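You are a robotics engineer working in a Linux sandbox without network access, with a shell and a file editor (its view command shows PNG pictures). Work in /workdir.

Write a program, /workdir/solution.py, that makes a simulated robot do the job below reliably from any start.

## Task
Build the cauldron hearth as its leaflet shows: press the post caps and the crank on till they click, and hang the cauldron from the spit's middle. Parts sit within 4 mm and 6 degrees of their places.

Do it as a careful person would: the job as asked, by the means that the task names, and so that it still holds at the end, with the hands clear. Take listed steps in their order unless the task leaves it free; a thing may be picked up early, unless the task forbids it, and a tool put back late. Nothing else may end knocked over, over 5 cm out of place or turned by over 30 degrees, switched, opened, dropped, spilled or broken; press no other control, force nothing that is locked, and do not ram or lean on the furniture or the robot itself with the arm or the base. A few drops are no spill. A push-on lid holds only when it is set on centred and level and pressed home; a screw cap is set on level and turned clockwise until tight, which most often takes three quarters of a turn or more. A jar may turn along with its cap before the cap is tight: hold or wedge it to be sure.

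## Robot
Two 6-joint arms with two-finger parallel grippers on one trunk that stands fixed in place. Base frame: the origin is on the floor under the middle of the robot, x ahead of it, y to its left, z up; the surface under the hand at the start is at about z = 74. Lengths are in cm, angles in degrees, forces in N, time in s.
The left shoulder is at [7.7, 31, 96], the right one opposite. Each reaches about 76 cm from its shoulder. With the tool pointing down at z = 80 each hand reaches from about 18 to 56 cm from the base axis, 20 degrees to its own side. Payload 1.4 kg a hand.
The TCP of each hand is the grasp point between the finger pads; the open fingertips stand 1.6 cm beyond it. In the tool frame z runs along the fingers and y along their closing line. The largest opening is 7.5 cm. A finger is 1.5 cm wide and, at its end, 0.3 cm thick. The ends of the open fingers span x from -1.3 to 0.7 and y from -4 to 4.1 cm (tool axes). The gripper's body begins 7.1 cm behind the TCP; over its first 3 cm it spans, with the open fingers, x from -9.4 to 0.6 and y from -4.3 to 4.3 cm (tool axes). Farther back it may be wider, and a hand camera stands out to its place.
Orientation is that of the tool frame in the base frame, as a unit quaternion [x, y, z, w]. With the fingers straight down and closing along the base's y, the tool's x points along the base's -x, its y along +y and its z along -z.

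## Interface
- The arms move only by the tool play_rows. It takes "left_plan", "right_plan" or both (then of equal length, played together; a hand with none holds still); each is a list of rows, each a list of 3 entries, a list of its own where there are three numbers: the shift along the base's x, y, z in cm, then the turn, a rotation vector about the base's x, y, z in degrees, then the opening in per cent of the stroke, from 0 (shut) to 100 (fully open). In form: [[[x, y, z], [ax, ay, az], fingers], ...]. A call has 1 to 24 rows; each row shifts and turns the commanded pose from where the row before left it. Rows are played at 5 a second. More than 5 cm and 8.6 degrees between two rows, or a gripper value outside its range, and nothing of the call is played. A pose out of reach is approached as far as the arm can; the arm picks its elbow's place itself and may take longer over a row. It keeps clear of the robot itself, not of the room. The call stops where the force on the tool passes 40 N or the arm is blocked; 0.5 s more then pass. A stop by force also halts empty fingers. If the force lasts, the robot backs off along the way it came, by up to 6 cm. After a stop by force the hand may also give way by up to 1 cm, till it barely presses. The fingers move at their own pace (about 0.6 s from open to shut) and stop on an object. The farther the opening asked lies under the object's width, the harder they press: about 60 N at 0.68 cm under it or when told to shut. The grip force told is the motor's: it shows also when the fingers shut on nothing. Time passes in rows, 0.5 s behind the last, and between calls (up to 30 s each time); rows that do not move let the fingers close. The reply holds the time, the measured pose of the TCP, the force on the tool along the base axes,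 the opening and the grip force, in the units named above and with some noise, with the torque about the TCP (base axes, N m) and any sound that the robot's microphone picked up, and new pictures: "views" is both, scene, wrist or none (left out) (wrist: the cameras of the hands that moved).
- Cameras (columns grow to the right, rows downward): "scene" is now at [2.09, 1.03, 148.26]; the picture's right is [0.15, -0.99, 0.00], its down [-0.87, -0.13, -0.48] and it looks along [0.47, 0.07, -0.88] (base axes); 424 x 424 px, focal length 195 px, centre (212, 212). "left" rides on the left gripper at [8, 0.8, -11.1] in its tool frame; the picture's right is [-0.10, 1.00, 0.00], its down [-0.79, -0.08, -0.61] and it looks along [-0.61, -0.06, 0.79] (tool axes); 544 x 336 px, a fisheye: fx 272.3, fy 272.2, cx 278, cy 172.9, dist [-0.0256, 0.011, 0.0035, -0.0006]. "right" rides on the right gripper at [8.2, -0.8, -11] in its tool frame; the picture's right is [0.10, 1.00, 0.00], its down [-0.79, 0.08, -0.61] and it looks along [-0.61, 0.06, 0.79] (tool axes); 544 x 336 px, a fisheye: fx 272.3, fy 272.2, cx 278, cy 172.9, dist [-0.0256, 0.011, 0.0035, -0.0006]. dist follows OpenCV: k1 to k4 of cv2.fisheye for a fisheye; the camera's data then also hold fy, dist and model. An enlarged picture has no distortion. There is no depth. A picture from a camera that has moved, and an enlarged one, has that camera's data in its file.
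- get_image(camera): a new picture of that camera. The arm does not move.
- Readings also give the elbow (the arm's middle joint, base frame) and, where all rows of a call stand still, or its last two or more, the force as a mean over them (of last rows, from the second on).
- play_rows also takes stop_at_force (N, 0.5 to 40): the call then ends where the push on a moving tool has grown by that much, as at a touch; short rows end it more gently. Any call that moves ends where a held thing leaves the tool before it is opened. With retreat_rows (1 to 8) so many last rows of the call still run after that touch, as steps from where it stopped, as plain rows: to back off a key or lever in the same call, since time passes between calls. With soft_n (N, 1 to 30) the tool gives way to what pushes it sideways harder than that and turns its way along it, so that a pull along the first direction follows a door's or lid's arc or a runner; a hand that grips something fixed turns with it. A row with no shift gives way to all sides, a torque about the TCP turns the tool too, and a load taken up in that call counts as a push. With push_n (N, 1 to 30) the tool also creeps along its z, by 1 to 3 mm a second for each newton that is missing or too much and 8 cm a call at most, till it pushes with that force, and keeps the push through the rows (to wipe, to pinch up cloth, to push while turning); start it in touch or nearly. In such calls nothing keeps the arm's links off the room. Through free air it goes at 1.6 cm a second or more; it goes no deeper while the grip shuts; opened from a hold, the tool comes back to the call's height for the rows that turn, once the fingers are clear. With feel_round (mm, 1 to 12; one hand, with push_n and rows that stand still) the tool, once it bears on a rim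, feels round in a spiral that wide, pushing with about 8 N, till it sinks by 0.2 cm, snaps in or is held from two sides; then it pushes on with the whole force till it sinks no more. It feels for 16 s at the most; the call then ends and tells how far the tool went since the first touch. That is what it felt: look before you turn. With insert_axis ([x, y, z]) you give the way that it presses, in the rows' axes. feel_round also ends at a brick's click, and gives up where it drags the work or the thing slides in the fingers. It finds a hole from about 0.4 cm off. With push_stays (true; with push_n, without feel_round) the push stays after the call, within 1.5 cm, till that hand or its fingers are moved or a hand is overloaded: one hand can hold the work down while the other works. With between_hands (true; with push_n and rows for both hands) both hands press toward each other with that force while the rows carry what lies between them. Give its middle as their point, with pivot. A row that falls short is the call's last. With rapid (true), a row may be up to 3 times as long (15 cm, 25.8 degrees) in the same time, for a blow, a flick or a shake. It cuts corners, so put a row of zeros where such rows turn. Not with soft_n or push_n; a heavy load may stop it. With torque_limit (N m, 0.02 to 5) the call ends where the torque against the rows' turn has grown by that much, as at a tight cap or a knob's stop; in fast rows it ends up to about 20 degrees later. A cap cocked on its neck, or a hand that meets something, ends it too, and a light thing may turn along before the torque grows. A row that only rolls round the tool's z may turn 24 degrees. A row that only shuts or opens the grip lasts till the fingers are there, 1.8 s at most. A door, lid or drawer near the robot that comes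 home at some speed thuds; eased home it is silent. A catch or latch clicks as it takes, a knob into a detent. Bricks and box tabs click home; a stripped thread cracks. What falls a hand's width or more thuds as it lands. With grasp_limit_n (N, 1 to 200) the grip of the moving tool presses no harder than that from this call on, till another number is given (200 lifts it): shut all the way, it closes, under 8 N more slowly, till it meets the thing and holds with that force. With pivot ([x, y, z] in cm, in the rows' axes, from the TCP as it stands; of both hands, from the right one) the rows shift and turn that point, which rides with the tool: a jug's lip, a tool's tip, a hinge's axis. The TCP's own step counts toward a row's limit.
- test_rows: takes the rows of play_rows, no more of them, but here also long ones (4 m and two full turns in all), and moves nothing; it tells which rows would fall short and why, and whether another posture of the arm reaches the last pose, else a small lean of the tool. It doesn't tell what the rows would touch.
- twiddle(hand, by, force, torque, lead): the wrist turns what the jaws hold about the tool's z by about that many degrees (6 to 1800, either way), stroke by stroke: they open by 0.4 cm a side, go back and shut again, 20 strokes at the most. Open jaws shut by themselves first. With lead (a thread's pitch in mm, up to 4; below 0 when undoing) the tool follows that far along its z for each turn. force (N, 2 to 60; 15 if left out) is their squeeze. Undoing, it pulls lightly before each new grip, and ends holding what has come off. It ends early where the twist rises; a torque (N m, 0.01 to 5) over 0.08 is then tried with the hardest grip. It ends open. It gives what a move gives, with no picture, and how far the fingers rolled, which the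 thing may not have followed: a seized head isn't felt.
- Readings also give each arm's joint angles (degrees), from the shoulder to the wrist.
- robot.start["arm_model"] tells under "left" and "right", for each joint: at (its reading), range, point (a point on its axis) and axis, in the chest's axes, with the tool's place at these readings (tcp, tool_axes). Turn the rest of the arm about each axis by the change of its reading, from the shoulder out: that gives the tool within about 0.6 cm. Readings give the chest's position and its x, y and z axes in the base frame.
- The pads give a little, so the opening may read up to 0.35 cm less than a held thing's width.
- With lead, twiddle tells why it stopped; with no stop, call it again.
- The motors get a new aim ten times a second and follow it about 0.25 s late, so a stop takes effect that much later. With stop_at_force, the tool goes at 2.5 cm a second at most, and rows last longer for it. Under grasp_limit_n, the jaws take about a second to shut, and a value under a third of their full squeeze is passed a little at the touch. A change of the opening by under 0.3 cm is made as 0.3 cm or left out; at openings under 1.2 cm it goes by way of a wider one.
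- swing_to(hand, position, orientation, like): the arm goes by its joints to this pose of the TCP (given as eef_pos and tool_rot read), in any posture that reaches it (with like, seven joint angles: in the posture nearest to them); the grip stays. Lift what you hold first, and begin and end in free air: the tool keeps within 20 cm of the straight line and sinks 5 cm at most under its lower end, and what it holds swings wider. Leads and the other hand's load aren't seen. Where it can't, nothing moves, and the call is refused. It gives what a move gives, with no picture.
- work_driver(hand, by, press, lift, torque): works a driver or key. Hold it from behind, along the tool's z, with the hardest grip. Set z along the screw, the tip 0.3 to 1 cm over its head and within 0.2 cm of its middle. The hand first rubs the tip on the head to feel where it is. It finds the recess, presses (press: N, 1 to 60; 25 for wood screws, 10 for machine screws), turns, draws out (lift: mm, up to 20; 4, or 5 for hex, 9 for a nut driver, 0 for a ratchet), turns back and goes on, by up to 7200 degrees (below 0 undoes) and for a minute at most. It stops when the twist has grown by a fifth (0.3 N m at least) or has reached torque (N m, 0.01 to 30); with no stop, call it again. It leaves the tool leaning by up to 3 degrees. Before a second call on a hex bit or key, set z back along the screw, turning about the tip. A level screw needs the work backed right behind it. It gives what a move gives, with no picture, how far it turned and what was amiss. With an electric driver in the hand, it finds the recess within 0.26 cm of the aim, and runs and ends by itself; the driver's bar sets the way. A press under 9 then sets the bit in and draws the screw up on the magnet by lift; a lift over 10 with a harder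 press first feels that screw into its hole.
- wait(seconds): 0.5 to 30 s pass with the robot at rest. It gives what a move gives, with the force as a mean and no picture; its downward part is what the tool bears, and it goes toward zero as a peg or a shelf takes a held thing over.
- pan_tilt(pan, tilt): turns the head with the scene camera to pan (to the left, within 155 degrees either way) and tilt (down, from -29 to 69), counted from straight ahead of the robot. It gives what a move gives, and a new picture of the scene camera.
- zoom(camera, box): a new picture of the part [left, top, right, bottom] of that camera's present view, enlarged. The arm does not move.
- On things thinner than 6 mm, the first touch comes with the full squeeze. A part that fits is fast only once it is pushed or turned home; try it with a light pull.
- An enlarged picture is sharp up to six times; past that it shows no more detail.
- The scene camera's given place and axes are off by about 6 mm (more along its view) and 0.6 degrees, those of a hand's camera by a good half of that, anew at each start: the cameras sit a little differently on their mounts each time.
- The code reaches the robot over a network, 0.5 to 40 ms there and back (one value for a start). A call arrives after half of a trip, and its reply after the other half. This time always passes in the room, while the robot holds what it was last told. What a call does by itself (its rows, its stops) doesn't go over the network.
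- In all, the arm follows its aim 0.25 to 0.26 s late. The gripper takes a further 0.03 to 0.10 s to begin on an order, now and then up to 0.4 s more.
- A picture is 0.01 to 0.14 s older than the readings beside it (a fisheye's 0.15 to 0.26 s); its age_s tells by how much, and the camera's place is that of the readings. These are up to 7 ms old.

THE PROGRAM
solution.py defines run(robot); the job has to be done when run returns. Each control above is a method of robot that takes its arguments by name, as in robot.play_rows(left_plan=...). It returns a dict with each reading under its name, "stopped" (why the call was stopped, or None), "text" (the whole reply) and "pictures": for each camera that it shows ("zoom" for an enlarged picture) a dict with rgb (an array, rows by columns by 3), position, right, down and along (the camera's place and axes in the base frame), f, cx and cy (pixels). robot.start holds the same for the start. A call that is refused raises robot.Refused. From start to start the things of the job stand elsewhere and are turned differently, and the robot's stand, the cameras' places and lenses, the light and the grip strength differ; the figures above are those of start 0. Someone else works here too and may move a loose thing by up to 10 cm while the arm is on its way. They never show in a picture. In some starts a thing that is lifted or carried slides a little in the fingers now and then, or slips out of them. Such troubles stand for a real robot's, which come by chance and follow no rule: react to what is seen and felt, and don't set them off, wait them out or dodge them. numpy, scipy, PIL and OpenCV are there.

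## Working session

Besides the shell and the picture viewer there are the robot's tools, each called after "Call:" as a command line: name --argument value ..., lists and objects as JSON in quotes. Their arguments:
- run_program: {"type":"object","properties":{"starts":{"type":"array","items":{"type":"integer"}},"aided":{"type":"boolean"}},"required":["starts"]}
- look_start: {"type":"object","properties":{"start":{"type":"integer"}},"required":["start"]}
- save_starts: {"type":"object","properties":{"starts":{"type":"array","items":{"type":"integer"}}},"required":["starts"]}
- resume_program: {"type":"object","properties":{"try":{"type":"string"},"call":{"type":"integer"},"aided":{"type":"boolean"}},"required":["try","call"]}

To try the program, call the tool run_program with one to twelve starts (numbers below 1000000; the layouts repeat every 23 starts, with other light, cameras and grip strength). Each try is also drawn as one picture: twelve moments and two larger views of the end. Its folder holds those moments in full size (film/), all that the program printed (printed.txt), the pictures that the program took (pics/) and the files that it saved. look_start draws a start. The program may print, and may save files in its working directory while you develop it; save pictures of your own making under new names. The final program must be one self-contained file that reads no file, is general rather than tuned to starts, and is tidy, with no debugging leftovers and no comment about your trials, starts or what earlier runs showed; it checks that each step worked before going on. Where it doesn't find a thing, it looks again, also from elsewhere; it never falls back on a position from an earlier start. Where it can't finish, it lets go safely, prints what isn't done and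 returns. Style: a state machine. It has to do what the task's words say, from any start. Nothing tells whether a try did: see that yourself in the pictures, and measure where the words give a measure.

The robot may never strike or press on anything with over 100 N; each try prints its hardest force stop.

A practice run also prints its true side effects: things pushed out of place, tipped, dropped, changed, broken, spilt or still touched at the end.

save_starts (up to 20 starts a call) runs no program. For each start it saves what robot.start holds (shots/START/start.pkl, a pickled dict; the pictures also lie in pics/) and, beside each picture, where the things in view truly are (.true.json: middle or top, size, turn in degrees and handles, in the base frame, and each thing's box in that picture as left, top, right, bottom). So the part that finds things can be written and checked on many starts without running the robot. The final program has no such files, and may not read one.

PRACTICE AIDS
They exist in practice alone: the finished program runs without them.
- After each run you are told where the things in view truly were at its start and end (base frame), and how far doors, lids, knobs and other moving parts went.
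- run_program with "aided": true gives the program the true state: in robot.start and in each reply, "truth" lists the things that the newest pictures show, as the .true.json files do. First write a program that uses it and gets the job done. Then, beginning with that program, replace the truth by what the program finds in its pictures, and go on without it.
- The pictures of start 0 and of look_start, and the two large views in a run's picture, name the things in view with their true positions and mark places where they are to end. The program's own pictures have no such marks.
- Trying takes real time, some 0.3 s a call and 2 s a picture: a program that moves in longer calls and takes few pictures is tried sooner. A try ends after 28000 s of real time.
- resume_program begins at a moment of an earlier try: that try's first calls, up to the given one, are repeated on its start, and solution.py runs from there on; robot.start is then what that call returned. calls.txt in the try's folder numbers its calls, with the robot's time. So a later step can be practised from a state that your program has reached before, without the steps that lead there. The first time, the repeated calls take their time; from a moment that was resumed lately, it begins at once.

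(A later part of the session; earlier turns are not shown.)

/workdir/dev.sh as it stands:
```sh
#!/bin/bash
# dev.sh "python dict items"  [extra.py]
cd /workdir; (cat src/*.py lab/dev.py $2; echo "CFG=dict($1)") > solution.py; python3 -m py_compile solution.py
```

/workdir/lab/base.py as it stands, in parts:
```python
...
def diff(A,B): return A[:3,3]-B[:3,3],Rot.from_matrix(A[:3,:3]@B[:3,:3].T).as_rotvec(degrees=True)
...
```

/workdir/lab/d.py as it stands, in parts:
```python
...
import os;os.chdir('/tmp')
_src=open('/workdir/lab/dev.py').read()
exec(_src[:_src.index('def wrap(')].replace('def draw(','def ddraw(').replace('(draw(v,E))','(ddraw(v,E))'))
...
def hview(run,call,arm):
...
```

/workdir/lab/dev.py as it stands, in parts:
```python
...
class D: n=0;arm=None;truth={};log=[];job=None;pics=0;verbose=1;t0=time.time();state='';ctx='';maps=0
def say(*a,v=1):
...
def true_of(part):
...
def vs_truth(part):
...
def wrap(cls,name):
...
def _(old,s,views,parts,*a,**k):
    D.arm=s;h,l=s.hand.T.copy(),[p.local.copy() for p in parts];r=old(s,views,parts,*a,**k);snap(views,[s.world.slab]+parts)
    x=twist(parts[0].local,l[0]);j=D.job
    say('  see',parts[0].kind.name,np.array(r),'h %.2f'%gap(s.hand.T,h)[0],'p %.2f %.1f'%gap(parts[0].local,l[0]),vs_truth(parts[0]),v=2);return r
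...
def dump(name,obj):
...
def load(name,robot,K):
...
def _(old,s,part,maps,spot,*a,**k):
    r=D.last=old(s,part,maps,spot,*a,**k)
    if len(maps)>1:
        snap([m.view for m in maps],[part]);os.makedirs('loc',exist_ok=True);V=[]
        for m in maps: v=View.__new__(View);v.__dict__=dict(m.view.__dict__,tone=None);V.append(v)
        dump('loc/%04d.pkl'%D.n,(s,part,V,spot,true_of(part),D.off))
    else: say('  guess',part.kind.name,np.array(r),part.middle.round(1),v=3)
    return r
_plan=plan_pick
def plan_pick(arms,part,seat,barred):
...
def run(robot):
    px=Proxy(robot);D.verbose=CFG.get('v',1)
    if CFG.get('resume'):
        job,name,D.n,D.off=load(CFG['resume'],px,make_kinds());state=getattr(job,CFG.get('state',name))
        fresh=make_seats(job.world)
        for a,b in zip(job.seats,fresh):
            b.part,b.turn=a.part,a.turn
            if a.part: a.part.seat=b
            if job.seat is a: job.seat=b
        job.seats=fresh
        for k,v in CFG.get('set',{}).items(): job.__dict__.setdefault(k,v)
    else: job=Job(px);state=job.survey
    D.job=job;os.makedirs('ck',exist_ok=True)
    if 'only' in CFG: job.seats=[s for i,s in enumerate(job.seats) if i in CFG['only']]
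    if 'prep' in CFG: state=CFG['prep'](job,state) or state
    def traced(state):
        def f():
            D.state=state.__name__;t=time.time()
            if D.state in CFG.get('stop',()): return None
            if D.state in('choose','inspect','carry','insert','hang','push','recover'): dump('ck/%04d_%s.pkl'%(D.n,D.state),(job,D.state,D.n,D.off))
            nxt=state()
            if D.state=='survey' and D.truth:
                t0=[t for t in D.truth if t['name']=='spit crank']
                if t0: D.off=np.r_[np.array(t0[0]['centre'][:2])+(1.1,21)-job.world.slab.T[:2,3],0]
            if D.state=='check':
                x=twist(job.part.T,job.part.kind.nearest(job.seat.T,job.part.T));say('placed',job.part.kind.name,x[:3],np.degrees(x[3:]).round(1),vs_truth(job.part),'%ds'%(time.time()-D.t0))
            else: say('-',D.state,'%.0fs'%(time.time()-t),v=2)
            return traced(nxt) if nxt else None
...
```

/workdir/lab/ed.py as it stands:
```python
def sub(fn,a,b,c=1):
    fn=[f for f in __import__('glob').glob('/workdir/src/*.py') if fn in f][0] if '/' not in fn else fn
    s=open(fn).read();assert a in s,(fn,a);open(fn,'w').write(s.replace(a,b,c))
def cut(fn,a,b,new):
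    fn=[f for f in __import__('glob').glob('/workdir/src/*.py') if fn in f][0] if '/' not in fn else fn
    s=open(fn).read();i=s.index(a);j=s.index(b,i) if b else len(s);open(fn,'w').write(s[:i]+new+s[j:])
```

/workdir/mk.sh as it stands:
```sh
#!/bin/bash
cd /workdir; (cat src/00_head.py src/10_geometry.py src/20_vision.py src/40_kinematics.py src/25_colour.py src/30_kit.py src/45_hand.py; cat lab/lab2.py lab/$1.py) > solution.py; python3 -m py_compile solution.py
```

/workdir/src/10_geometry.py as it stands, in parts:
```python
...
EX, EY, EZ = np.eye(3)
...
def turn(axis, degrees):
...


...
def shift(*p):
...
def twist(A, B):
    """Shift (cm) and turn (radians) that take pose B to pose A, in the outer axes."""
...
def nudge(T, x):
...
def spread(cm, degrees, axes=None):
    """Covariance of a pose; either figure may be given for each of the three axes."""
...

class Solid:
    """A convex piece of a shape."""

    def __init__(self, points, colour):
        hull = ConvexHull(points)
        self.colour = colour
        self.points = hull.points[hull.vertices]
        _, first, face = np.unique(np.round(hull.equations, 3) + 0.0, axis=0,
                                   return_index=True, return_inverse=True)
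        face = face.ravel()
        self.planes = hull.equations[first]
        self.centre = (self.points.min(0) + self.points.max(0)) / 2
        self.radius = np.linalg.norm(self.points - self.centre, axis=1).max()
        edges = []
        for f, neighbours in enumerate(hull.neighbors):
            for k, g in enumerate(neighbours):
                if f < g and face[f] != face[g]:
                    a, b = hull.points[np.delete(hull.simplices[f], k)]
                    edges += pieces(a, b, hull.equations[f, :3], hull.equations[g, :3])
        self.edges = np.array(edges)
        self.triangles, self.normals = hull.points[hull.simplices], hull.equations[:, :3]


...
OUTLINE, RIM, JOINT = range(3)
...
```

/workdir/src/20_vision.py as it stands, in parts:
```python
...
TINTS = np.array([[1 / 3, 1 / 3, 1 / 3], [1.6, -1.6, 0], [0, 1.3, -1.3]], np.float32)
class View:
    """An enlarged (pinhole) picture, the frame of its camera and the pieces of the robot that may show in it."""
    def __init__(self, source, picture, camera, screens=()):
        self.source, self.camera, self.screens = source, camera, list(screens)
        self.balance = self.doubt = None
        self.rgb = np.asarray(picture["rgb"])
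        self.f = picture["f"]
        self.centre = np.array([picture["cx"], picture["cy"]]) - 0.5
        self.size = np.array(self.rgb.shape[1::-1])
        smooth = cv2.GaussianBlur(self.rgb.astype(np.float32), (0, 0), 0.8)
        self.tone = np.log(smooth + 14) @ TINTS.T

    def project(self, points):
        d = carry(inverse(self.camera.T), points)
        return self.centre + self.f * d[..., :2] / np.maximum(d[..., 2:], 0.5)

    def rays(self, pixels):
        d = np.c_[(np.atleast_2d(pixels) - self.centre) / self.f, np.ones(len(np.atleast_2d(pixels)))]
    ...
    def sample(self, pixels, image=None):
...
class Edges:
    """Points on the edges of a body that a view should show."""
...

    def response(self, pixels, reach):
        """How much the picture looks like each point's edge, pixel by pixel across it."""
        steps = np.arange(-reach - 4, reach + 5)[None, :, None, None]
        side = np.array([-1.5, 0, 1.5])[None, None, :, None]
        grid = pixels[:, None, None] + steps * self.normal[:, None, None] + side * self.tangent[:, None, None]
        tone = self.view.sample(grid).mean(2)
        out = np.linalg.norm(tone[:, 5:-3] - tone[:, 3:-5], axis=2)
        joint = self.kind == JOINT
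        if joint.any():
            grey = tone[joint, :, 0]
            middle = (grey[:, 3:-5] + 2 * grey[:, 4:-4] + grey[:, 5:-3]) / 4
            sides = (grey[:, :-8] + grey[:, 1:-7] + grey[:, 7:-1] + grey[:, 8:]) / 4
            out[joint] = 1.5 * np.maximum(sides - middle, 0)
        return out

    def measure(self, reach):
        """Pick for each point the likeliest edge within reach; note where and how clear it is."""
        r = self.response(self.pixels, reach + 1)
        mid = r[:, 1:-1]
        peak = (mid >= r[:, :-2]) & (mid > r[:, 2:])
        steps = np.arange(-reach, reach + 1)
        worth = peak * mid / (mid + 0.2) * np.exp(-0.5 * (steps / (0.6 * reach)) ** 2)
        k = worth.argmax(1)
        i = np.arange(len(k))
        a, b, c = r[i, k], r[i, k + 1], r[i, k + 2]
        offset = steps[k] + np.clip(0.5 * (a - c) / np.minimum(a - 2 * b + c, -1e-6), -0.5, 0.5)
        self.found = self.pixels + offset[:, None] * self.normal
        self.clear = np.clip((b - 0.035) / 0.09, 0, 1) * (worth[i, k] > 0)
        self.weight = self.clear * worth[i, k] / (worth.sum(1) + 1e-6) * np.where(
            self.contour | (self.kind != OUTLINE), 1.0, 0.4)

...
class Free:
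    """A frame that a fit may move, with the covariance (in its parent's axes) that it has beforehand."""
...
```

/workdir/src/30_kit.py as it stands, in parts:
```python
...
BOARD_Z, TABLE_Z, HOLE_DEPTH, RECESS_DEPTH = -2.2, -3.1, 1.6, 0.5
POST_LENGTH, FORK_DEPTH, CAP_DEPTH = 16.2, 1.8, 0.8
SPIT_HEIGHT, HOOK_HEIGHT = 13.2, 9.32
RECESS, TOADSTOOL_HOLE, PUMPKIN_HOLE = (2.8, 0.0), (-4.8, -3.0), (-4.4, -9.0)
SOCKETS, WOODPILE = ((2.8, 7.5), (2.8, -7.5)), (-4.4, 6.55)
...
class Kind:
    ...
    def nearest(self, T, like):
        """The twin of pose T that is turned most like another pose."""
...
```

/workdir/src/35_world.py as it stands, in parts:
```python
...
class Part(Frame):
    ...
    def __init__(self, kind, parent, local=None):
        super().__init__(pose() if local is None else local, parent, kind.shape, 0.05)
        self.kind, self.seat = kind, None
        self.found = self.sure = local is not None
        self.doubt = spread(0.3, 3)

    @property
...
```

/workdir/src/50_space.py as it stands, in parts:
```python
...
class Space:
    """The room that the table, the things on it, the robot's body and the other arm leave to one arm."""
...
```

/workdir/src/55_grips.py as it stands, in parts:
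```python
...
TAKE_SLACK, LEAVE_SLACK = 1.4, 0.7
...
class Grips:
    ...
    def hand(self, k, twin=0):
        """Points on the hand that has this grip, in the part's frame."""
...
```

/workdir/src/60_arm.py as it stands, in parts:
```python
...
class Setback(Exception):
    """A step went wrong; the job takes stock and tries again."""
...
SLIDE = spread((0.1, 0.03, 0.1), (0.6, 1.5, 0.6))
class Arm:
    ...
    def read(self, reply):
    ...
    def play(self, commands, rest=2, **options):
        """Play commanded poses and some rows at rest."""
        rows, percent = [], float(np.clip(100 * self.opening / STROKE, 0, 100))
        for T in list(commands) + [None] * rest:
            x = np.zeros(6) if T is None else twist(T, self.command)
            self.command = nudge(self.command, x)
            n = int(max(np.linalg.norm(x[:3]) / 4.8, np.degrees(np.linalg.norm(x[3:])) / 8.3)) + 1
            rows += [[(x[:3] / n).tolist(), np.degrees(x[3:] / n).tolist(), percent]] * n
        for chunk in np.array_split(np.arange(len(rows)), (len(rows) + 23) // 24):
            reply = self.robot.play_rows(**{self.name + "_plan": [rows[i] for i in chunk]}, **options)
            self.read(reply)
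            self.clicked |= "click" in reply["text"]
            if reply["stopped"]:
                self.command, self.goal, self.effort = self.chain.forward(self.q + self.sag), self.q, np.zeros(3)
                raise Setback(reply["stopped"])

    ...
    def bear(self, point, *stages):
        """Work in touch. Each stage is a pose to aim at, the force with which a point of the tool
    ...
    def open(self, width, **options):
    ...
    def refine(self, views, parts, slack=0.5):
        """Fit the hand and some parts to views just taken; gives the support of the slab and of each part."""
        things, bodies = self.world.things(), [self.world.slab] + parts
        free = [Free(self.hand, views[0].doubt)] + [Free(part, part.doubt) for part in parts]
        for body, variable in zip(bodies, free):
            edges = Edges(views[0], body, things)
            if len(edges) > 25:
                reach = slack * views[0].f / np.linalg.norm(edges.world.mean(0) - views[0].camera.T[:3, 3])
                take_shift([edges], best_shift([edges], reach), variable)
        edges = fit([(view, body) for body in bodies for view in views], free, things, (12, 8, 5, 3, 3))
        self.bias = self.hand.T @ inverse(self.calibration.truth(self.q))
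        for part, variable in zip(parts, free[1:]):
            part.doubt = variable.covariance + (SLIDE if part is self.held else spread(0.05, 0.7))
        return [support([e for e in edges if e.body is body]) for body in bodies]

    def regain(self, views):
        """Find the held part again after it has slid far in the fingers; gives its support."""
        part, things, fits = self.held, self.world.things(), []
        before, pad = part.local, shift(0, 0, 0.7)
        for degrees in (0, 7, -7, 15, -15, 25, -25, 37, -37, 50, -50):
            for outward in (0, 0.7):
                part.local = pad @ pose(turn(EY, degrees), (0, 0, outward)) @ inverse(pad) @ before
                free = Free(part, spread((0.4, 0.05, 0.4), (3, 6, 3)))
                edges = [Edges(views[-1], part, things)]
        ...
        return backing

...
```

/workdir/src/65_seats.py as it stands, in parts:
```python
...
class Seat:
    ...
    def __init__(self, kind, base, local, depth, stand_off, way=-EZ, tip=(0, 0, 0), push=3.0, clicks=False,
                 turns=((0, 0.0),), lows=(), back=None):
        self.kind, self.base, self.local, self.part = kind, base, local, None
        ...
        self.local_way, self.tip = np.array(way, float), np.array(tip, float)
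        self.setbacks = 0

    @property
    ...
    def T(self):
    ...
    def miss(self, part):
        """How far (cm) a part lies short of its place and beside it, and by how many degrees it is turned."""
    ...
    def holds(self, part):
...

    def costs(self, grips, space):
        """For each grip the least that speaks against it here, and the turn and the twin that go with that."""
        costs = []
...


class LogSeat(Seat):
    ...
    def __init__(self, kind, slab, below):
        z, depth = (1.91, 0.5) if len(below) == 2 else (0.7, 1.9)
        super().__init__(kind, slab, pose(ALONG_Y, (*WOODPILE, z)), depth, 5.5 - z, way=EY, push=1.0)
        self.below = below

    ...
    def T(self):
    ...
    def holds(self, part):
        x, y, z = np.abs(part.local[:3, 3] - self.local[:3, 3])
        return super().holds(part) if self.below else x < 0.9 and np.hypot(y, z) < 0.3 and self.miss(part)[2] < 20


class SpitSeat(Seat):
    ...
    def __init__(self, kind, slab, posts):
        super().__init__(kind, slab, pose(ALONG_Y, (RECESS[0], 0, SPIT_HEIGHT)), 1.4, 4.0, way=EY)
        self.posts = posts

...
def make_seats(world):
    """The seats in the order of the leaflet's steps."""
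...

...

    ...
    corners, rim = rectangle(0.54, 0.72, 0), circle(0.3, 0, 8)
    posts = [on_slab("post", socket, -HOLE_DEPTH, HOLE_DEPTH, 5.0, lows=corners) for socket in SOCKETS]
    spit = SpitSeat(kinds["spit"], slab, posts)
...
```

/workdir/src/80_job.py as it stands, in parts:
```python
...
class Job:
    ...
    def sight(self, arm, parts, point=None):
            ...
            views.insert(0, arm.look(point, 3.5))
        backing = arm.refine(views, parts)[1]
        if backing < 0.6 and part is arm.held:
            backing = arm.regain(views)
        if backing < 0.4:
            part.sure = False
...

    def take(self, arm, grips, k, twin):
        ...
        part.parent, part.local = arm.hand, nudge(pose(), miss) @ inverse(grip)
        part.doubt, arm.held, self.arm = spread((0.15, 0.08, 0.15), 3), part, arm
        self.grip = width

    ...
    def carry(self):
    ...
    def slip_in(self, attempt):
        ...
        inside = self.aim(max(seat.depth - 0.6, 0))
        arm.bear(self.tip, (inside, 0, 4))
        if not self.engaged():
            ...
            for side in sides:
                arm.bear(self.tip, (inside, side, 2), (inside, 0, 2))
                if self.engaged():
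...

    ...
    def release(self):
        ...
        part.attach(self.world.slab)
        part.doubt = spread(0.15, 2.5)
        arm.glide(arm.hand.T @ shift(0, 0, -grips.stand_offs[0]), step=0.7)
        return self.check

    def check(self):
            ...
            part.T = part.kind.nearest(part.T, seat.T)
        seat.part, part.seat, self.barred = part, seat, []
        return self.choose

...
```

```bash
cd /workdir; python3 - <<'E'
exec(open('lab/ed.py').read())
sub('20_vision','''        self.tone = np.log(smooth + 14) @ TINTS.T
''','''        self.tone = np.log(smooth + 14) @ TINTS.T

    @cached_property
    def light(self):
        """The picture in linear light, in which blur doesn't shift an edge toward its dark side."""
        return cv2.GaussianBlur((self.rgb / np.float32(255)) ** 2.2, (0, 0), 0.7)
''')
cut('20_vision','    def response(self','        out = np.linalg.norm(tone','''    def profile(self, pixels, reach, image=None):
        """The picture, pixel by pixel across each point's edge."""
        steps = np.arange(-reach, reach + 1)[None, :, None, None]
        side = np.array([-1.5, 0, 1.5])[None, None, :, None]
        grid = pixels[:, None, None] + steps * self.normal[:, None, None] + side * self.tangent[:, None, None]
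        return self.view.sample(grid, image).mean(2)

    def steepest(self, pixels):
        """How far from these pixels the light changes fastest."""
        light, steps = self.profile(pixels, 3, self.view.light), np.arange(-2.5, 3)
        change = (light[:, 5] - light[:, 1]) / (light.mean(1) + 0.003) ** 2
        slope = np.maximum((np.diff(light, axis=1) * change[:, None]).sum(2), 0) ** 2 * np.exp(-steps ** 2 / 24)
        return slope @ steps / (slope.sum(1) + 1e-12)

    def response(self, pixels, reach):
        """How much the picture looks like each point's edge, pixel by pixel across it."""
        tone = self.profile(pixels, reach + 4)
''')
sub('20_vision','''        self.found = self.pixels + offset[:, None] * self.normal
''','''        offset += self.steepest(self.pixels + offset[:, None] * self.normal) * (self.kind != JOINT)
        self.found = self.pixels + offset[:, None] * self.normal
''')
sub('10_geometry','''class Solid:''','''def about(covariance, lever):
    """Covariance of a pose that lies so far from the point about which it may turn."""
    M = np.eye(6)
    M[:3, 3:] = np.cross(np.eye(3), lever).T
    return M @ covariance @ M.T


class Solid:''')
sub('60_arm','''            part.doubt = variable.covariance + (SLIDE if part is self.held else spread(0.05, 0.7))
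''','''            drift = about(SLIDE, part.local[:3, 3]) if part is self.held else spread(0.05, 0.3)
            part.doubt = variable.covariance + drift
''')
sub('60_arm','''free = Free(part, spread((0.4, 0.05, 0.4), (3, 6, 3)))''','''free = Free(part, about(spread((0.4, 0.05, 0.4), (3, 6, 3)), part.local[:3, 3]))''')
sub('80_job','''part.doubt, arm.held, self.arm = spread((0.15, 0.08, 0.15), 3), part, arm''','''part.doubt, arm.held, self.arm = about(spread((0.15, 0.08, 0.15), 2), part.local[:3, 3]), part, arm''')
sub('35_world','''        self.doubt = spread(0.3, 3)
''','''        self.doubt = spread((0.3, 0.3, 0.05), (0.5, 0.5, 3))
''')
sub('65_seats','''turns=((0, 0.0),), lows=(), back=None):''','''turns=((0, 0.0),), lows=(), back=None, play=((0.1, 0.1, 0.03), (0.5, 0.5, 1))):''')
sub('65_seats','''        self.setbacks = 0
''','''        self.play, self.setbacks = play, 0
''')
sub('65_seats','''    def costs(self, grips''','''    def rest(self, part):
        """Keep the estimate of a seated part within the play that it has there."""
        T, (cm, degrees) = self.kind.nearest(self.T, part.T), self.play
        axes, limit = self.T[:3, :3], np.array([cm, np.radians(degrees)])
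        part.T = nudge(T, (np.clip(twist(part.T, T).reshape(2, 3) @ axes, -limit, limit) @ axes.T).ravel())
        part.doubt = spread(np.minimum(cm, 0.3), np.minimum(degrees, 5), part.parent.T[:3, :3].T @ axes)

    def costs(self, grips''')
sub('65_seats','''way=EY, push=1.0)''','''way=EY, push=1.0,
                         play=((1.5, 0.05, 1.0), (1, 20, 1)))''')
sub('65_seats','''1.4, 4.0, way=EY)''','''1.4, 4.0, way=EY,
                         play=((0.05, 0.03, 0.15), (0.2, 0.4, 1)))''')
sub('65_seats','''5.0, lows=corners) for socket in SOCKETS]''','''5.0, lows=corners,
                     play=((0.03, 0.03, 0.02), (0.3, 0.2, 1))) for socket in SOCKETS]''')
sub('80_job','''        backing = arm.refine(views, parts)[1]
''','''        backing = arm.refine(views, parts)[1]
        for base in parts[1:]:
            base.seat.rest(base)
''')
sub('80_job','''        seat.part, part.seat, self.barred = part, seat, []
''','''        if not seat.holds(part):
            raise Setback(f"the {part.kind.name} doesn't sit right")
        seat.rest(part)
        seat.part, part.seat, self.barred = part, seat, []
''')
sub('80_job','''        part.doubt = spread(0.15, 2.5)
''','''        part.doubt = spread(0.15, min(2.5, 8 / part.shape.radius))
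''')
sub('80_job','''arm.bear(self.tip, (inside, 0, 4))''','''arm.bear(self.tip, (inside, seat.way, 4))''')
sub('80_job','''(inside, side, 2), (inside, 0, 2))''','''(inside, seat.way + side, 2), (inside, seat.way, 2))''')
sub('/workdir/lab/dev.py',"    D.arm=s;h,l=s.hand.T.copy(),[p.local.copy() for p in parts];r=","""    os.makedirs('see',exist_ok=True);V=[]
    for m in views: v=View.__new__(View);v.__dict__=dict(m.__dict__,tone=None);v.__dict__.pop('light',0);V.append(v)
    if D.truth: dump('see/%04d.pkl'%D.n,(s,V,parts,true_of(parts[0]),D.off,D.state))
    D.arm=s;h,l=s.hand.T.copy(),[p.local.copy() for p in parts];r=""")
sub('/workdir/lab/dev.py',"v.__dict__=dict(m.view.__dict__,tone=None);V.append(v)","v.__dict__=dict(m.view.__dict__,tone=None);v.__dict__.pop('light',0);V.append(v)")
sub('/workdir/lab/dev.py',"""                x=twist(job.part.T,job.part.kind.nearest(job.seat.T,job.part.T));say('placed',job.part.kind.name,x[:3],np.degrees(x[3:]).round(1),vs_truth(job.part),'%ds'%(time.time()-D.t0))""","""                t=true_of(job.part);say('placed',job.part.kind.name,'miss',np.array(D.miss),'true off',(np.array(t['centre'])-D.off-carry(job.seat.T,job.part.shape.centre)).round(1) if t else '','%ds'%(time.time()-D.t0))""")
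sub('/workdir/lab/dev.py',"_plan=plan_pick","""@wrap(Seat,'miss')
def _(old,s,part):
    D.miss=old(s,part);say('  miss',np.array(D.miss),v=2);return D.miss
_plan=plan_pick""")
sub('65_seats','''        return super().holds(part) if self.below else x < 0.9 and np.hypot(y, z) < 0.3 and self.miss(part)[2] < 20''','''        return super().holds(part) if self.below else self.miss(part)[2] < 20 and x < 0.9 and np.hypot(y, z) < 0.3''')
E
cat > /tmp/a.py <<'E'
exec(open('/workdir/lab/d.py').read())
run='/workdir/runs/023_start3'
st=Edges.steepest
for n in (146,178,208,238,265,301,336,369,401):
  o=''
  for mode in (0,1):
    Edges.steepest=st if mode else lambda s,p:0
    job,_,_,off=load(run+'/ck/%04d_choose.pkl'%n,None,K);D.job=job
    v=hview(run,n,job.arm)
    part=job.part;T=part.T=part.kind.nearest(job.seat.T,part.T);part.doubt=spread(.3,3)
    r=job.arm.refine([v],[part]);x=twist(part.T@shift(part.shape.centre),T@shift(part.shape.centre));ray=part.middle-v.camera.T[:3,3]
    o+=' | %s %s %s ray %.1f'%(np.array(r),x[:3],np.degrees(x[3:]).round(1),100*(x[:3]@ray)/(ray@ray))
  print(part.kind.name,o)
E
python3 /tmp/a.py
```

```text
flame  | [0.9  0.92] [-0.31  0.12  0.17] [ 0.1 -0.3  1.3] ray -2.0 | [0.91 0.91] [-0.32  0.12  0.16] [ 0.  -0.2  1.2] ray -2.0
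ring  | [0.9  0.72] [-0.01 -0.05 -0.01] [ 0.  -0.1 -0.4] ray -0.1 | [0.9  0.67] [-0.01 -0.05 -0.01] [ 0.3 -0.1 -0.4] ray -0.1
log  | [0.89 0.98] [-0.25  0.03 -0.17] [-1.2  0.2 -0.2] ray 0.6 | [0.9  0.98] [-0.25  0.09 -0.1 ] [-0.9  0.5 -0.3] ray 0.1
log  | [0.9  0.88] [-0.1   0.02  0.09] [-0.6  1.4 -0.4] ray -0.8 | [0.9  0.86] [-0.12  0.02  0.12] [-0.6  2.4 -0.3] ray -1.0
log  | [0.85 0.98] [ 0.03  0.03 -0.04] [-0.3 -3.2 -0.6] ray 0.3 | [0.86 0.99] [-0.03  0.04  0.02] [-0.1  0.4 -0.4] ray -0.2
toadstool  | [0.93 0.91] [0.03 0.09 0.04] [-0.1  0.1 -0.8] ray 0.3 | [0.92 0.92] [0.01 0.06 0.03] [-0.3  0.1 -0.3] ray 0.2
pumpkin  | [0.89 0.67] [ 0.11 -0.11 -0.07] [-1.  -1.1 -1.6] ray 0.9 | [0.88 0.66] [ 0.02 -0.02 -0.01] [-0.7 -0.6 -0.1] ray 0.2
post  | [0.8  0.92] [ 0.01 -0.27 -0.13] [ 1.4 -0.1 -2.3] ray 1.6 | [0.82 0.96] [ 0.01  0.03 -0.18] [ 0.3 -0.  -1.8] ray -0.0
post  | [0.87 0.94] [ 1.09 -0.01 -0.  ] [0.  4.6 0.3] ray 5.8 | [0.86 0.94] [0.02 0.01 0.  ] [-0.1  0.4 -0. ] ray 0.1
```

```bash
cd /workdir; python3 - <<'E'
exec(open('lab/ed.py').read())
sub('/workdir/lab/dev.py',"        job.seats=fresh\n","        job.seats=fresh\n        for b in fresh:\n            if b.part: b.rest(b.part)\n")
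E
./dev.sh "v=1,resume='/workdir/runs/023_start3/ck/0401_choose.pkl'" && echo ok
```

```text
ok
```

Call:
resume_program --try "023_start3" --call 401 --aided true

```text
start 3: the program ran to its end; ended at 858 s after 115 calls; force stops 0; side effects: hs cap0 is still touched; picture: runs/024_start3/film.png
truly, at the start (base frame, cm): flame light middle [54.4, 20.9, 76.8], turned -25.0 degrees; fire ring middle [29.8, 44.9, 75.6], turned 95.0 degrees; forked post middle [51.1, 42.0, 83.0], turned -90.0 degrees; forked post middle [51.1, 36.2, 83.0], turned 0.0 degrees; spit bar middle [39.8, -18.0, 76.5], turned -90.0 degrees; big spit gear middle [50.3, -11.9, 77.4], turned 180.0 degrees; little spit gear middle [50.3, -6.4, 76.6], turned 180.0 degrees; hook cauldron middle [29.7, 29.2, 79.9], turned -87.0 degrees; fire log middle [29.5, 21.5, 75.6], turned 178.0 degrees; fire log middle [29.5, 12.0, 75.6], turned 178.0 degrees; fire log middle [29.5, 2.5, 75.6], turned 178.0 degrees; little pumpkin middle [30.4, -9.9, 77.2], turned -91.0 degrees; little toadstool middle [39.1, -14.2, 77.4], turned 7.0 degrees; post cap middle [54.6, 49.5, 75.1], turned 95.0 degrees; post cap middle [54.7, 37.6, 76.0], turned 114.0 degrees; spit crank middle [42.2, -9.0, 75.7], turned 0.0 degrees
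truly, at the end (base frame, cm): flame light middle [46.0, 12.0, 78.4], turned -41.0 degrees; fire ring middle [46.0, 11.9, 77.8], turned 60.0 degrees; forked post middle [46.2, 4.5, 83.6], turned -90.0 degrees; forked post middle [46.1, 19.5, 83.6], turned -90.0 degrees; spit bar middle [46.2, 11.3, 90.1], turned 1.0 degrees; big spit gear middle [50.3, -11.9, 77.4], turned 180.0 degrees; little spit gear middle [50.3, -6.4, 76.6], turned 180.0 degrees; hook cauldron middle [29.7, 29.2, 79.9], turned -88.0 degrees; fire log middle [39.6, 18.6, 77.8], turned 156.0 degrees; fire log middle [38.1, 18.5, 77.8], turned 151.0 degrees; fire log middle [38.9, 18.5, 78.9], turned -92.0 degrees; little pumpkin middle [38.9, 3.0, 77.8], turned -67.0 degrees; little toadstool middle [38.5, 9.0, 78.0], turned -102.0 degrees; post cap middle [46.3, 4.4, 91.9], turned 89.0 degrees; post cap middle [46.1, 19.5, 91.9], turned 90.0 degrees; spit crank middle [42.2, -9.0, 75.7], turned 0.0 degrees
434 placed spit miss [-0.21 0.06 0.34] true off [-0.1 -0.2 -0.2] 257s
476 placed cap miss [-0.13 0.08 0.28] true off [-0. 0.1 -0.1] 298s
setback: stopped in row 4 (left hand): the arm was blocked; the commanded pose is now the measured one
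516 end 334s
```

```bash
cd /workdir; awk '$1>=420' runs/024_start3/full.txt | cut -c1-150 | grep -v " - " | head -120
```

```text
420 at [-0.06 -0.04 2.16] [0.1 -0. -0.1] F [0.4 0.9 0.] w 0.68
422 see spit [0.93 0.84 0.98 0.99] h 0.13 p 0.01 0.1 e [0.05 0.02 0.01] tilt 89.9/91 ray 0.2%
423 at [0.01 -0.06 1.61] [-0.1 0. -0.2] F [-0.1 -0.4 -0.4] w 0.68
424 at [0.03 -0.03 1.65] [0. -0. -0.1] F [-0. 0. -0.6] w 0.68
425 at [0.03 -0.04 1.74] [-0.1 -0. -0.1] F [-0.5 -0.7 -0.8] w 0.68
426 at [-0.28 -0.17 0.13] [-0.9 0. 0.4] F [-1.3 -1.8 -0.9] w 0.68
427 at [-0.1 0.06 0.16] [0. 0. 0.1] F [-0.5 0. -0.3] w 0.68
429 see spit [0.92 0.86 0.78 0.95] h 0.04 p 0.06 0.7 e [0.01 0.1 -0.04] tilt 89.6/91 ray 0.6%
430 at [-0.19 -0.09 -0.32] [-0.2 0. 0.2] F [-0.8 -1.4 2.] w 0.68
431 at [-0.14 -0.04 -0.2] [0.1 0. 0.1] F [0.1 0.5 -0.1] w 0.68
432 at [-0.13 0.03 -0.14] [0.1 0. 0.2] F [0.2 0. 0.] w 1.46
434 see spit [0.94 0.9 0.87 0.97] h 0.21 p 0.17 0.6 e [0.07 0.13 -0.01] tilt 90.2/90 ray 0.7%
434 miss [-0.21 0.06 0.34]
434 placed spit miss [-0.21 0.06 0.34] true off [-0.1 -0.2 -0.2] 257s
434 plan cap left w 2.00 pad [-0.1 0. 1.3] z [0.3 0.1 -0.9] off 3.00
439 see cap [0. 0.87] h 0.11 p 0.28 0.7 e [0.11 0.2 0.07] tilt 1.3/0 ray 0.5%
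441 see cap [0. 0.87] h 0.01 p 0.02 0.2 e [0.09 0.2 0.08] tilt 1.1/0 ray 0.4%
447 see cap [0. 0.89] h 0.00 p 0.08 0.5 e [0.05 0.4 0.14] tilt 0.7/1 ray 0.5%
450 see cap [0.99 0.93 1. ] h 0.05 p 0.05 0.3 e [0.1 -0.04 -0.06] tilt 0.9/1 ray 0.8%
451 at [-0.06 -0. 2.14] [0.2 -0. -0.3] F [-0. 0.1 0.1] w 1.89
452 see cap [0. 0.88 1. ] h 0.05 p 0.01 0.2 e [0.1 -0.02 -0.11] tilt 0.2/0 ray 1.0%
453 at [-0.06 0.07 1.39] [-0.1 0.2 -0.2] F [1. -0.2 0.6] w 1.89
454 at [-0.07 0.04 1.4] [-0. 0.2 0.2] F [-1.2 0.2 -0.4] w 1.89
455 at [0.02 0.03 1.41] [-0.1 -0.1 0.2] F [-0.1 0.2 -0.3] w 1.89
456 see cap [0. 0.89 1. ] h 0.03 p 0.00 0.1 e [0.13 -0.04 -0.11] tilt 0.1/0 ray 1.2%
457 at [0.01 0.03 1.36] [0.1 -0.1 -0.] F [0.1 0.2 0.3] w 1.89
458 at [-0. 0.01 1.24] [0.1 -0.1 -0.] F [0.2 -0.1 0.2] w 1.89
459 at [-0.22 0.08 0.01] [0.2 0.4 0.] F [0.3 -0.4 0.5] w 1.89
460 at [0.11 -0.01 -0.02] [-0. -0.3 0.1] F [0.2 -0.2 0.9] w 1.89
461 see cap [0. 0.88 1. ] h 0.03 p 0.00 0.1 e [0.09 -0.03 -0.04] tilt 0.2/0 ray 0.7%
462 at [0.04 -0.01 -0.11] [0.1 -0. -0.2] F [0.5 0. 3.6] w 1.89
463 at [-0.04 -0.01 -0.16] [0.2 0.1 -0.] F [0.4 0.2 6.4] w 1.89
464 at [-0.08 -0.04 -0.24] [0.3 0.1 -0.] F [0.4 -0.2 9.8] w 1.89
465 at [-0.09 0.02 -0.33] [0.1 0.1 0.2] F [-0.4 0.1 12.3] w 1.89
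466 > heard: snap
466 at [-0.19 0.01 -0.5] [0.2 0.2 0.1] F [0.7 -0.6 16.] w 1.89
467 at [-0.28 -0.01 -0.55] [0.3 0.4 0.1] F [0.3 -0.3 19.3] w 1.89
468 at [-0.48 0.01 -0.78] [0.3 0.8 -0.] F [-0.1 -0.3 21.8] w 1.89
469 at [-0.6 0.05 -1.09] [0.4 1.5 0.] F [-0.4 -0.1 24.2] w 1.89
470 at [-0.58 0.09 -1.34] [0.5 1.2 -0.1] F [0.1 -0.2 27.3] w 1.89
471 at [-0.47 0.06 -1.44] [0.4 1. -0.1] F [-0. -0.2 30.4] w 1.89
472 at [-0.47 -0. -1.52] [0.6 1. -0.2] F [-0.7 0. 32.6] w 1.89
473 at [0.27 -0.19 -0.35] [0.3 -1.4 -0.2] F [-1.1 0.3 5.] w 1.89
474 at [0.3 -0.15 -0.23] [0.3 -1.6 -0.2] F [0.4 -0.1 0.3] w 2.70
476 see cap [0. 0.89 1. ] h 0.06 p 0.27 1.9 e [0.11 -0.07 -0.03] tilt 0.4/0 ray 0.6%
476 miss [-0.13 0.08 0.28]
476 placed cap miss [-0.13 0.08 0.28] true off [-0. 0.1 -0.1] 298s
476 plan cap left w 2.00 pad [-0.1 0. 1.3] z [0.3 0. -0.9] off 3.00
479 see cap [0. 0.9] h 0.10 p 0.27 0.6 e [0.12 0.26 0.2] tilt 0.9/0 ray -0.2%
481 see cap [0. 0.92] h 0.03 p 0.03 0.1 e [0.12 0.23 0.2] tilt 0.9/0 ray -0.2%
487 see cap [0. 0.91] h 0.00 p 0.20 0.5 e [0.27 0.09 0.27] tilt 0.9/0 ray 0.4%
490 see cap [0.96 0.9 0.97] h 0.11 p 0.03 0.3 e [0.04 -0.02 -0.01] tilt 0.4/0 ray 0.2%
491 at [0.03 0.11 2.28] [-0.2 -0.2 0.] F [1.5 -0.8 0.5] w 1.89
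492 see cap [0. 0.87 0.97] h 0.04 p 0.03 0.2 e [0.02 0.03 0.03] tilt 0.2/1 ray -0.0%
493 at [0.02 0.01 1.65] [-0.1 -0.1 -0.] F [0.2 -0.1 0.5] w 1.89
494 at [0.02 -0.02 1.64] [-0.1 -0.1 -0.] F [-0.8 0.8 -0.5] w 1.89
495 at [0.09 -0.04 1.58] [-0.1 -0.3 0.1] F [0.7 -0.4 0.6] w 1.89
496 at [-0.04 0.01 1.48] [0.2 0.2 0.] F [-0.7 0.5 -0.5] w 1.89
497 see cap [0. 0.89 0.93] h 0.17 p 0.01 0.1 e [0.13 -0.01 0.15] tilt 0.1/0 ray 0.1%
498 at [-0. 0.05 1.05] [-0. 0.1 0.] F [1.1 -0.5 0.1] w 1.89
499 at [-0. 0.05 1.05] [-0. 0.1 0.] F [0.8 -0.5 0.1] w 1.89
500 at [-0.07 -0. 1.07] [-0. -0. -0.1] F [0.1 0.3 -0.7] w 1.89
501 at [0.1 -0.05 1.37] [0.2 -0. -0.] F [-0.1 0.2 -0.] w 1.89
502 at [0.03 0.03 1.06] [0.1 -0. 0.] F [1.4 -1. 0.3] w 1.89
503 at [-0.15 0.05 0.18] [0.2 0.1 -0.] F [1. -0.9 0.2] w 1.89
504 at [0.02 -0.05 0.16] [-0. -0.2 -0.1] F [0.4 -0. 0.1] w 1.89
505 see cap [0. 0.88 1. ] h 0.03 p 0.02 0.3 e [0.06 0.05 0.16] tilt 0.6/1 ray -0.3%
506 at [-0.03 -0.01 0.02] [0.1 -0. -0.1] F [0.2 0.1 3.3] w 1.89
507 at [-0.01 -0.06 -0.03] [0.1 0.1 -0.2] F [0.2 0.1 6.] w 1.89
508 at [-0.06 -0.05 -0.12] [0.1 -0. -0.3] F [0.4 -0.1 9.7] w 1.89
509 at [-0.1 0.01 -0.2] [0.1 0.1 -0.1] F [-0.9 0.6 11.3] w 1.89
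510 > heard: snap
510 at [-0.15 0.01 -0.36] [0.4 0.2 -0.2] F [-0.4 0.2 14.1] w 1.89
511 at [-0.21 0.05 -0.47] [0.3 0.4 -0.1] F [-0.5 0.3 18.] w 1.89
512 at [-0.34 0.06 -0.58] [0.5 0.6 -0.3] F [-0.4 -0.3 21.1] w 1.89
513 at [-0.45 0.1 -0.77] [0.7 1. -0.3] F [-1. 0.4 23.6] w 1.89
514 at [-0.53 0.18 -1.3] [0.9 1.2 -0.2] F [0.1 0.2 26.3] w 1.89
515 at [-0.32 0.13 -1.51] [0.8 0.7 -0.4] F [-0.5 0.4 29.6] w 1.89
516 > stops so far: 1 | stopped in row 4 (left hand): the arm was blocked; the commanded pose is now the measured one
516 at [0.47 0.06 -0.27] [-0.1 -2. -0.1] F [-0.6 -0. 34.9] w 1.89
516 end 334s
```

```bash
cd /workdir; python3 - <<'E'
exec(open('lab/ed.py').read())
sub('60_arm','''self.clicked |= "click" in reply["text"]''','''self.clicked |= "snap" in reply["text"] or "click" in reply["text"]''')
sub('30_kit','16.2, 1.8, 0.8','16.2, 2.0, 0.92')
sub('30_kit','13.2, 9.32','13.0, 9.32')
E
cat lab/fake.py; cat > /tmp/a.py <<'E'
exec(open('/workdir/lab/d.py').read())
run='/workdir/runs/024_start3'
job,_,_,off=load(run+'/ck/0516_recover.pkl',None,K);D.job=job
w=job.world;job.seats=make_seats(w)
for a in job.arms: a.held=None
old=[p for p in w.parts if p.seat]
for s in job.seats[:14]:
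    p=min([p for p in w.parts if p.kind is s.kind and not any(q.part is p for q in job.seats)],key=lambda p:np.linalg.norm(p.middle-s.T[:3,3]))
    p.parent=w.slab;p.T=s.T;s.part=p;p.seat=s
crank=[p for p in w.parts if p.kind.name=='crank'][0];seat=job.seats[14];arm=job.arms[1];G=crank.kind.grips
pot=[p for p in w.parts if p.kind.name=='cauldron'][0];pot.found=False
for x,y in ((43.3,12),(43.3,-3),(48.3,12),(48.3,-3),(48.3,5)):
    w.slab.T=shift(x,y,77.1);sp=Space(arm,[crank],alone=True)
    picks=(G.costs(sp,[shift(0,0,h)@crank.T for h in (0,1.5,3)],TAKE_SLACK)+G.drawbacks[:,None])[:,0];o=''
    for a in (0,20,-20,45,-45,90,-90):
        seat.turns=[(a,0)];c=seat.costs(G,sp)[0];k=(c+picks).argmin();o+=' | %d: %.1f+%.1f'%(a,picks[k],c[k])
        if a==0: o+=' %s %s free %.1f'%((seat.T@G.poses[k,0])[:3,2].round(1),carry(G.poses[k,0],(0,0,.9)).round(1),c.min())
    print(x,y,o)
E
python3 /tmp/a.py
```

```text
import time
class FakeRobot:
    def __init__(s,n=0): s.start=pickle.load(open(f'/workdir/shots/{n}/start.pkl','rb'))
def fake(K,xy=(43.3,2)):
    W=World(K);W.slab.T=shift(*xy,77.1);r=FakeRobot();A=[Arm(r,W,n) for n in('left','right')];A[0].other,A[1].other=A[1],A[0]
    for a in A: put(a,pose(aim(20*a.side),(26,42*a.side,101)))
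    return W,A,make_seats(W)
def put(a,T): a.q=a.chain.inverse(T);a.hand=Frame(T)
def ypr(R):
    z=R[:,2];return 'z%s x%s'%(z.round(2),R[:,0].round(1))
43.3 12  | 0: inf+inf [0. 1. 0.] [ 0.   0.  -0.1] free 2.3 | 20: inf+inf | -20: inf+inf | 45: inf+inf | -45: inf+inf | 90: inf+inf | -90: 5.3+5.2
43.3 -3  | 0: inf+inf [0. 1. 0.] [ 0.   0.  -0.1] free 1.8 | 20: inf+inf | -20: inf+inf | 45: inf+inf | -45: inf+inf | 90: inf+inf | -90: 4.9+3.8
48.3 12  | 0: inf+inf [0. 1. 0.] [ 0.   0.  -0.1] free 2.2 | 20: inf+inf | -20: inf+inf | 45: inf+inf | -45: inf+inf | 90: inf+inf | -90: 5.6+5.9
48.3 -3  | 0: inf+inf [0. 1. 0.] [ 0.   0.  -0.1] free 1.9 | 20: inf+inf | -20: inf+inf | 45: inf+inf | -45: inf+inf | 90: inf+inf | -90: 5.3+5.3
48.3 5  | 0: inf+inf [0. 1. 0.] [ 0.   0.  -0.1] free 2.1 | 20: inf+inf | -20: inf+inf | 45: inf+inf | -45: inf+inf | 90: inf+inf | -90: 5.3+5.1
```

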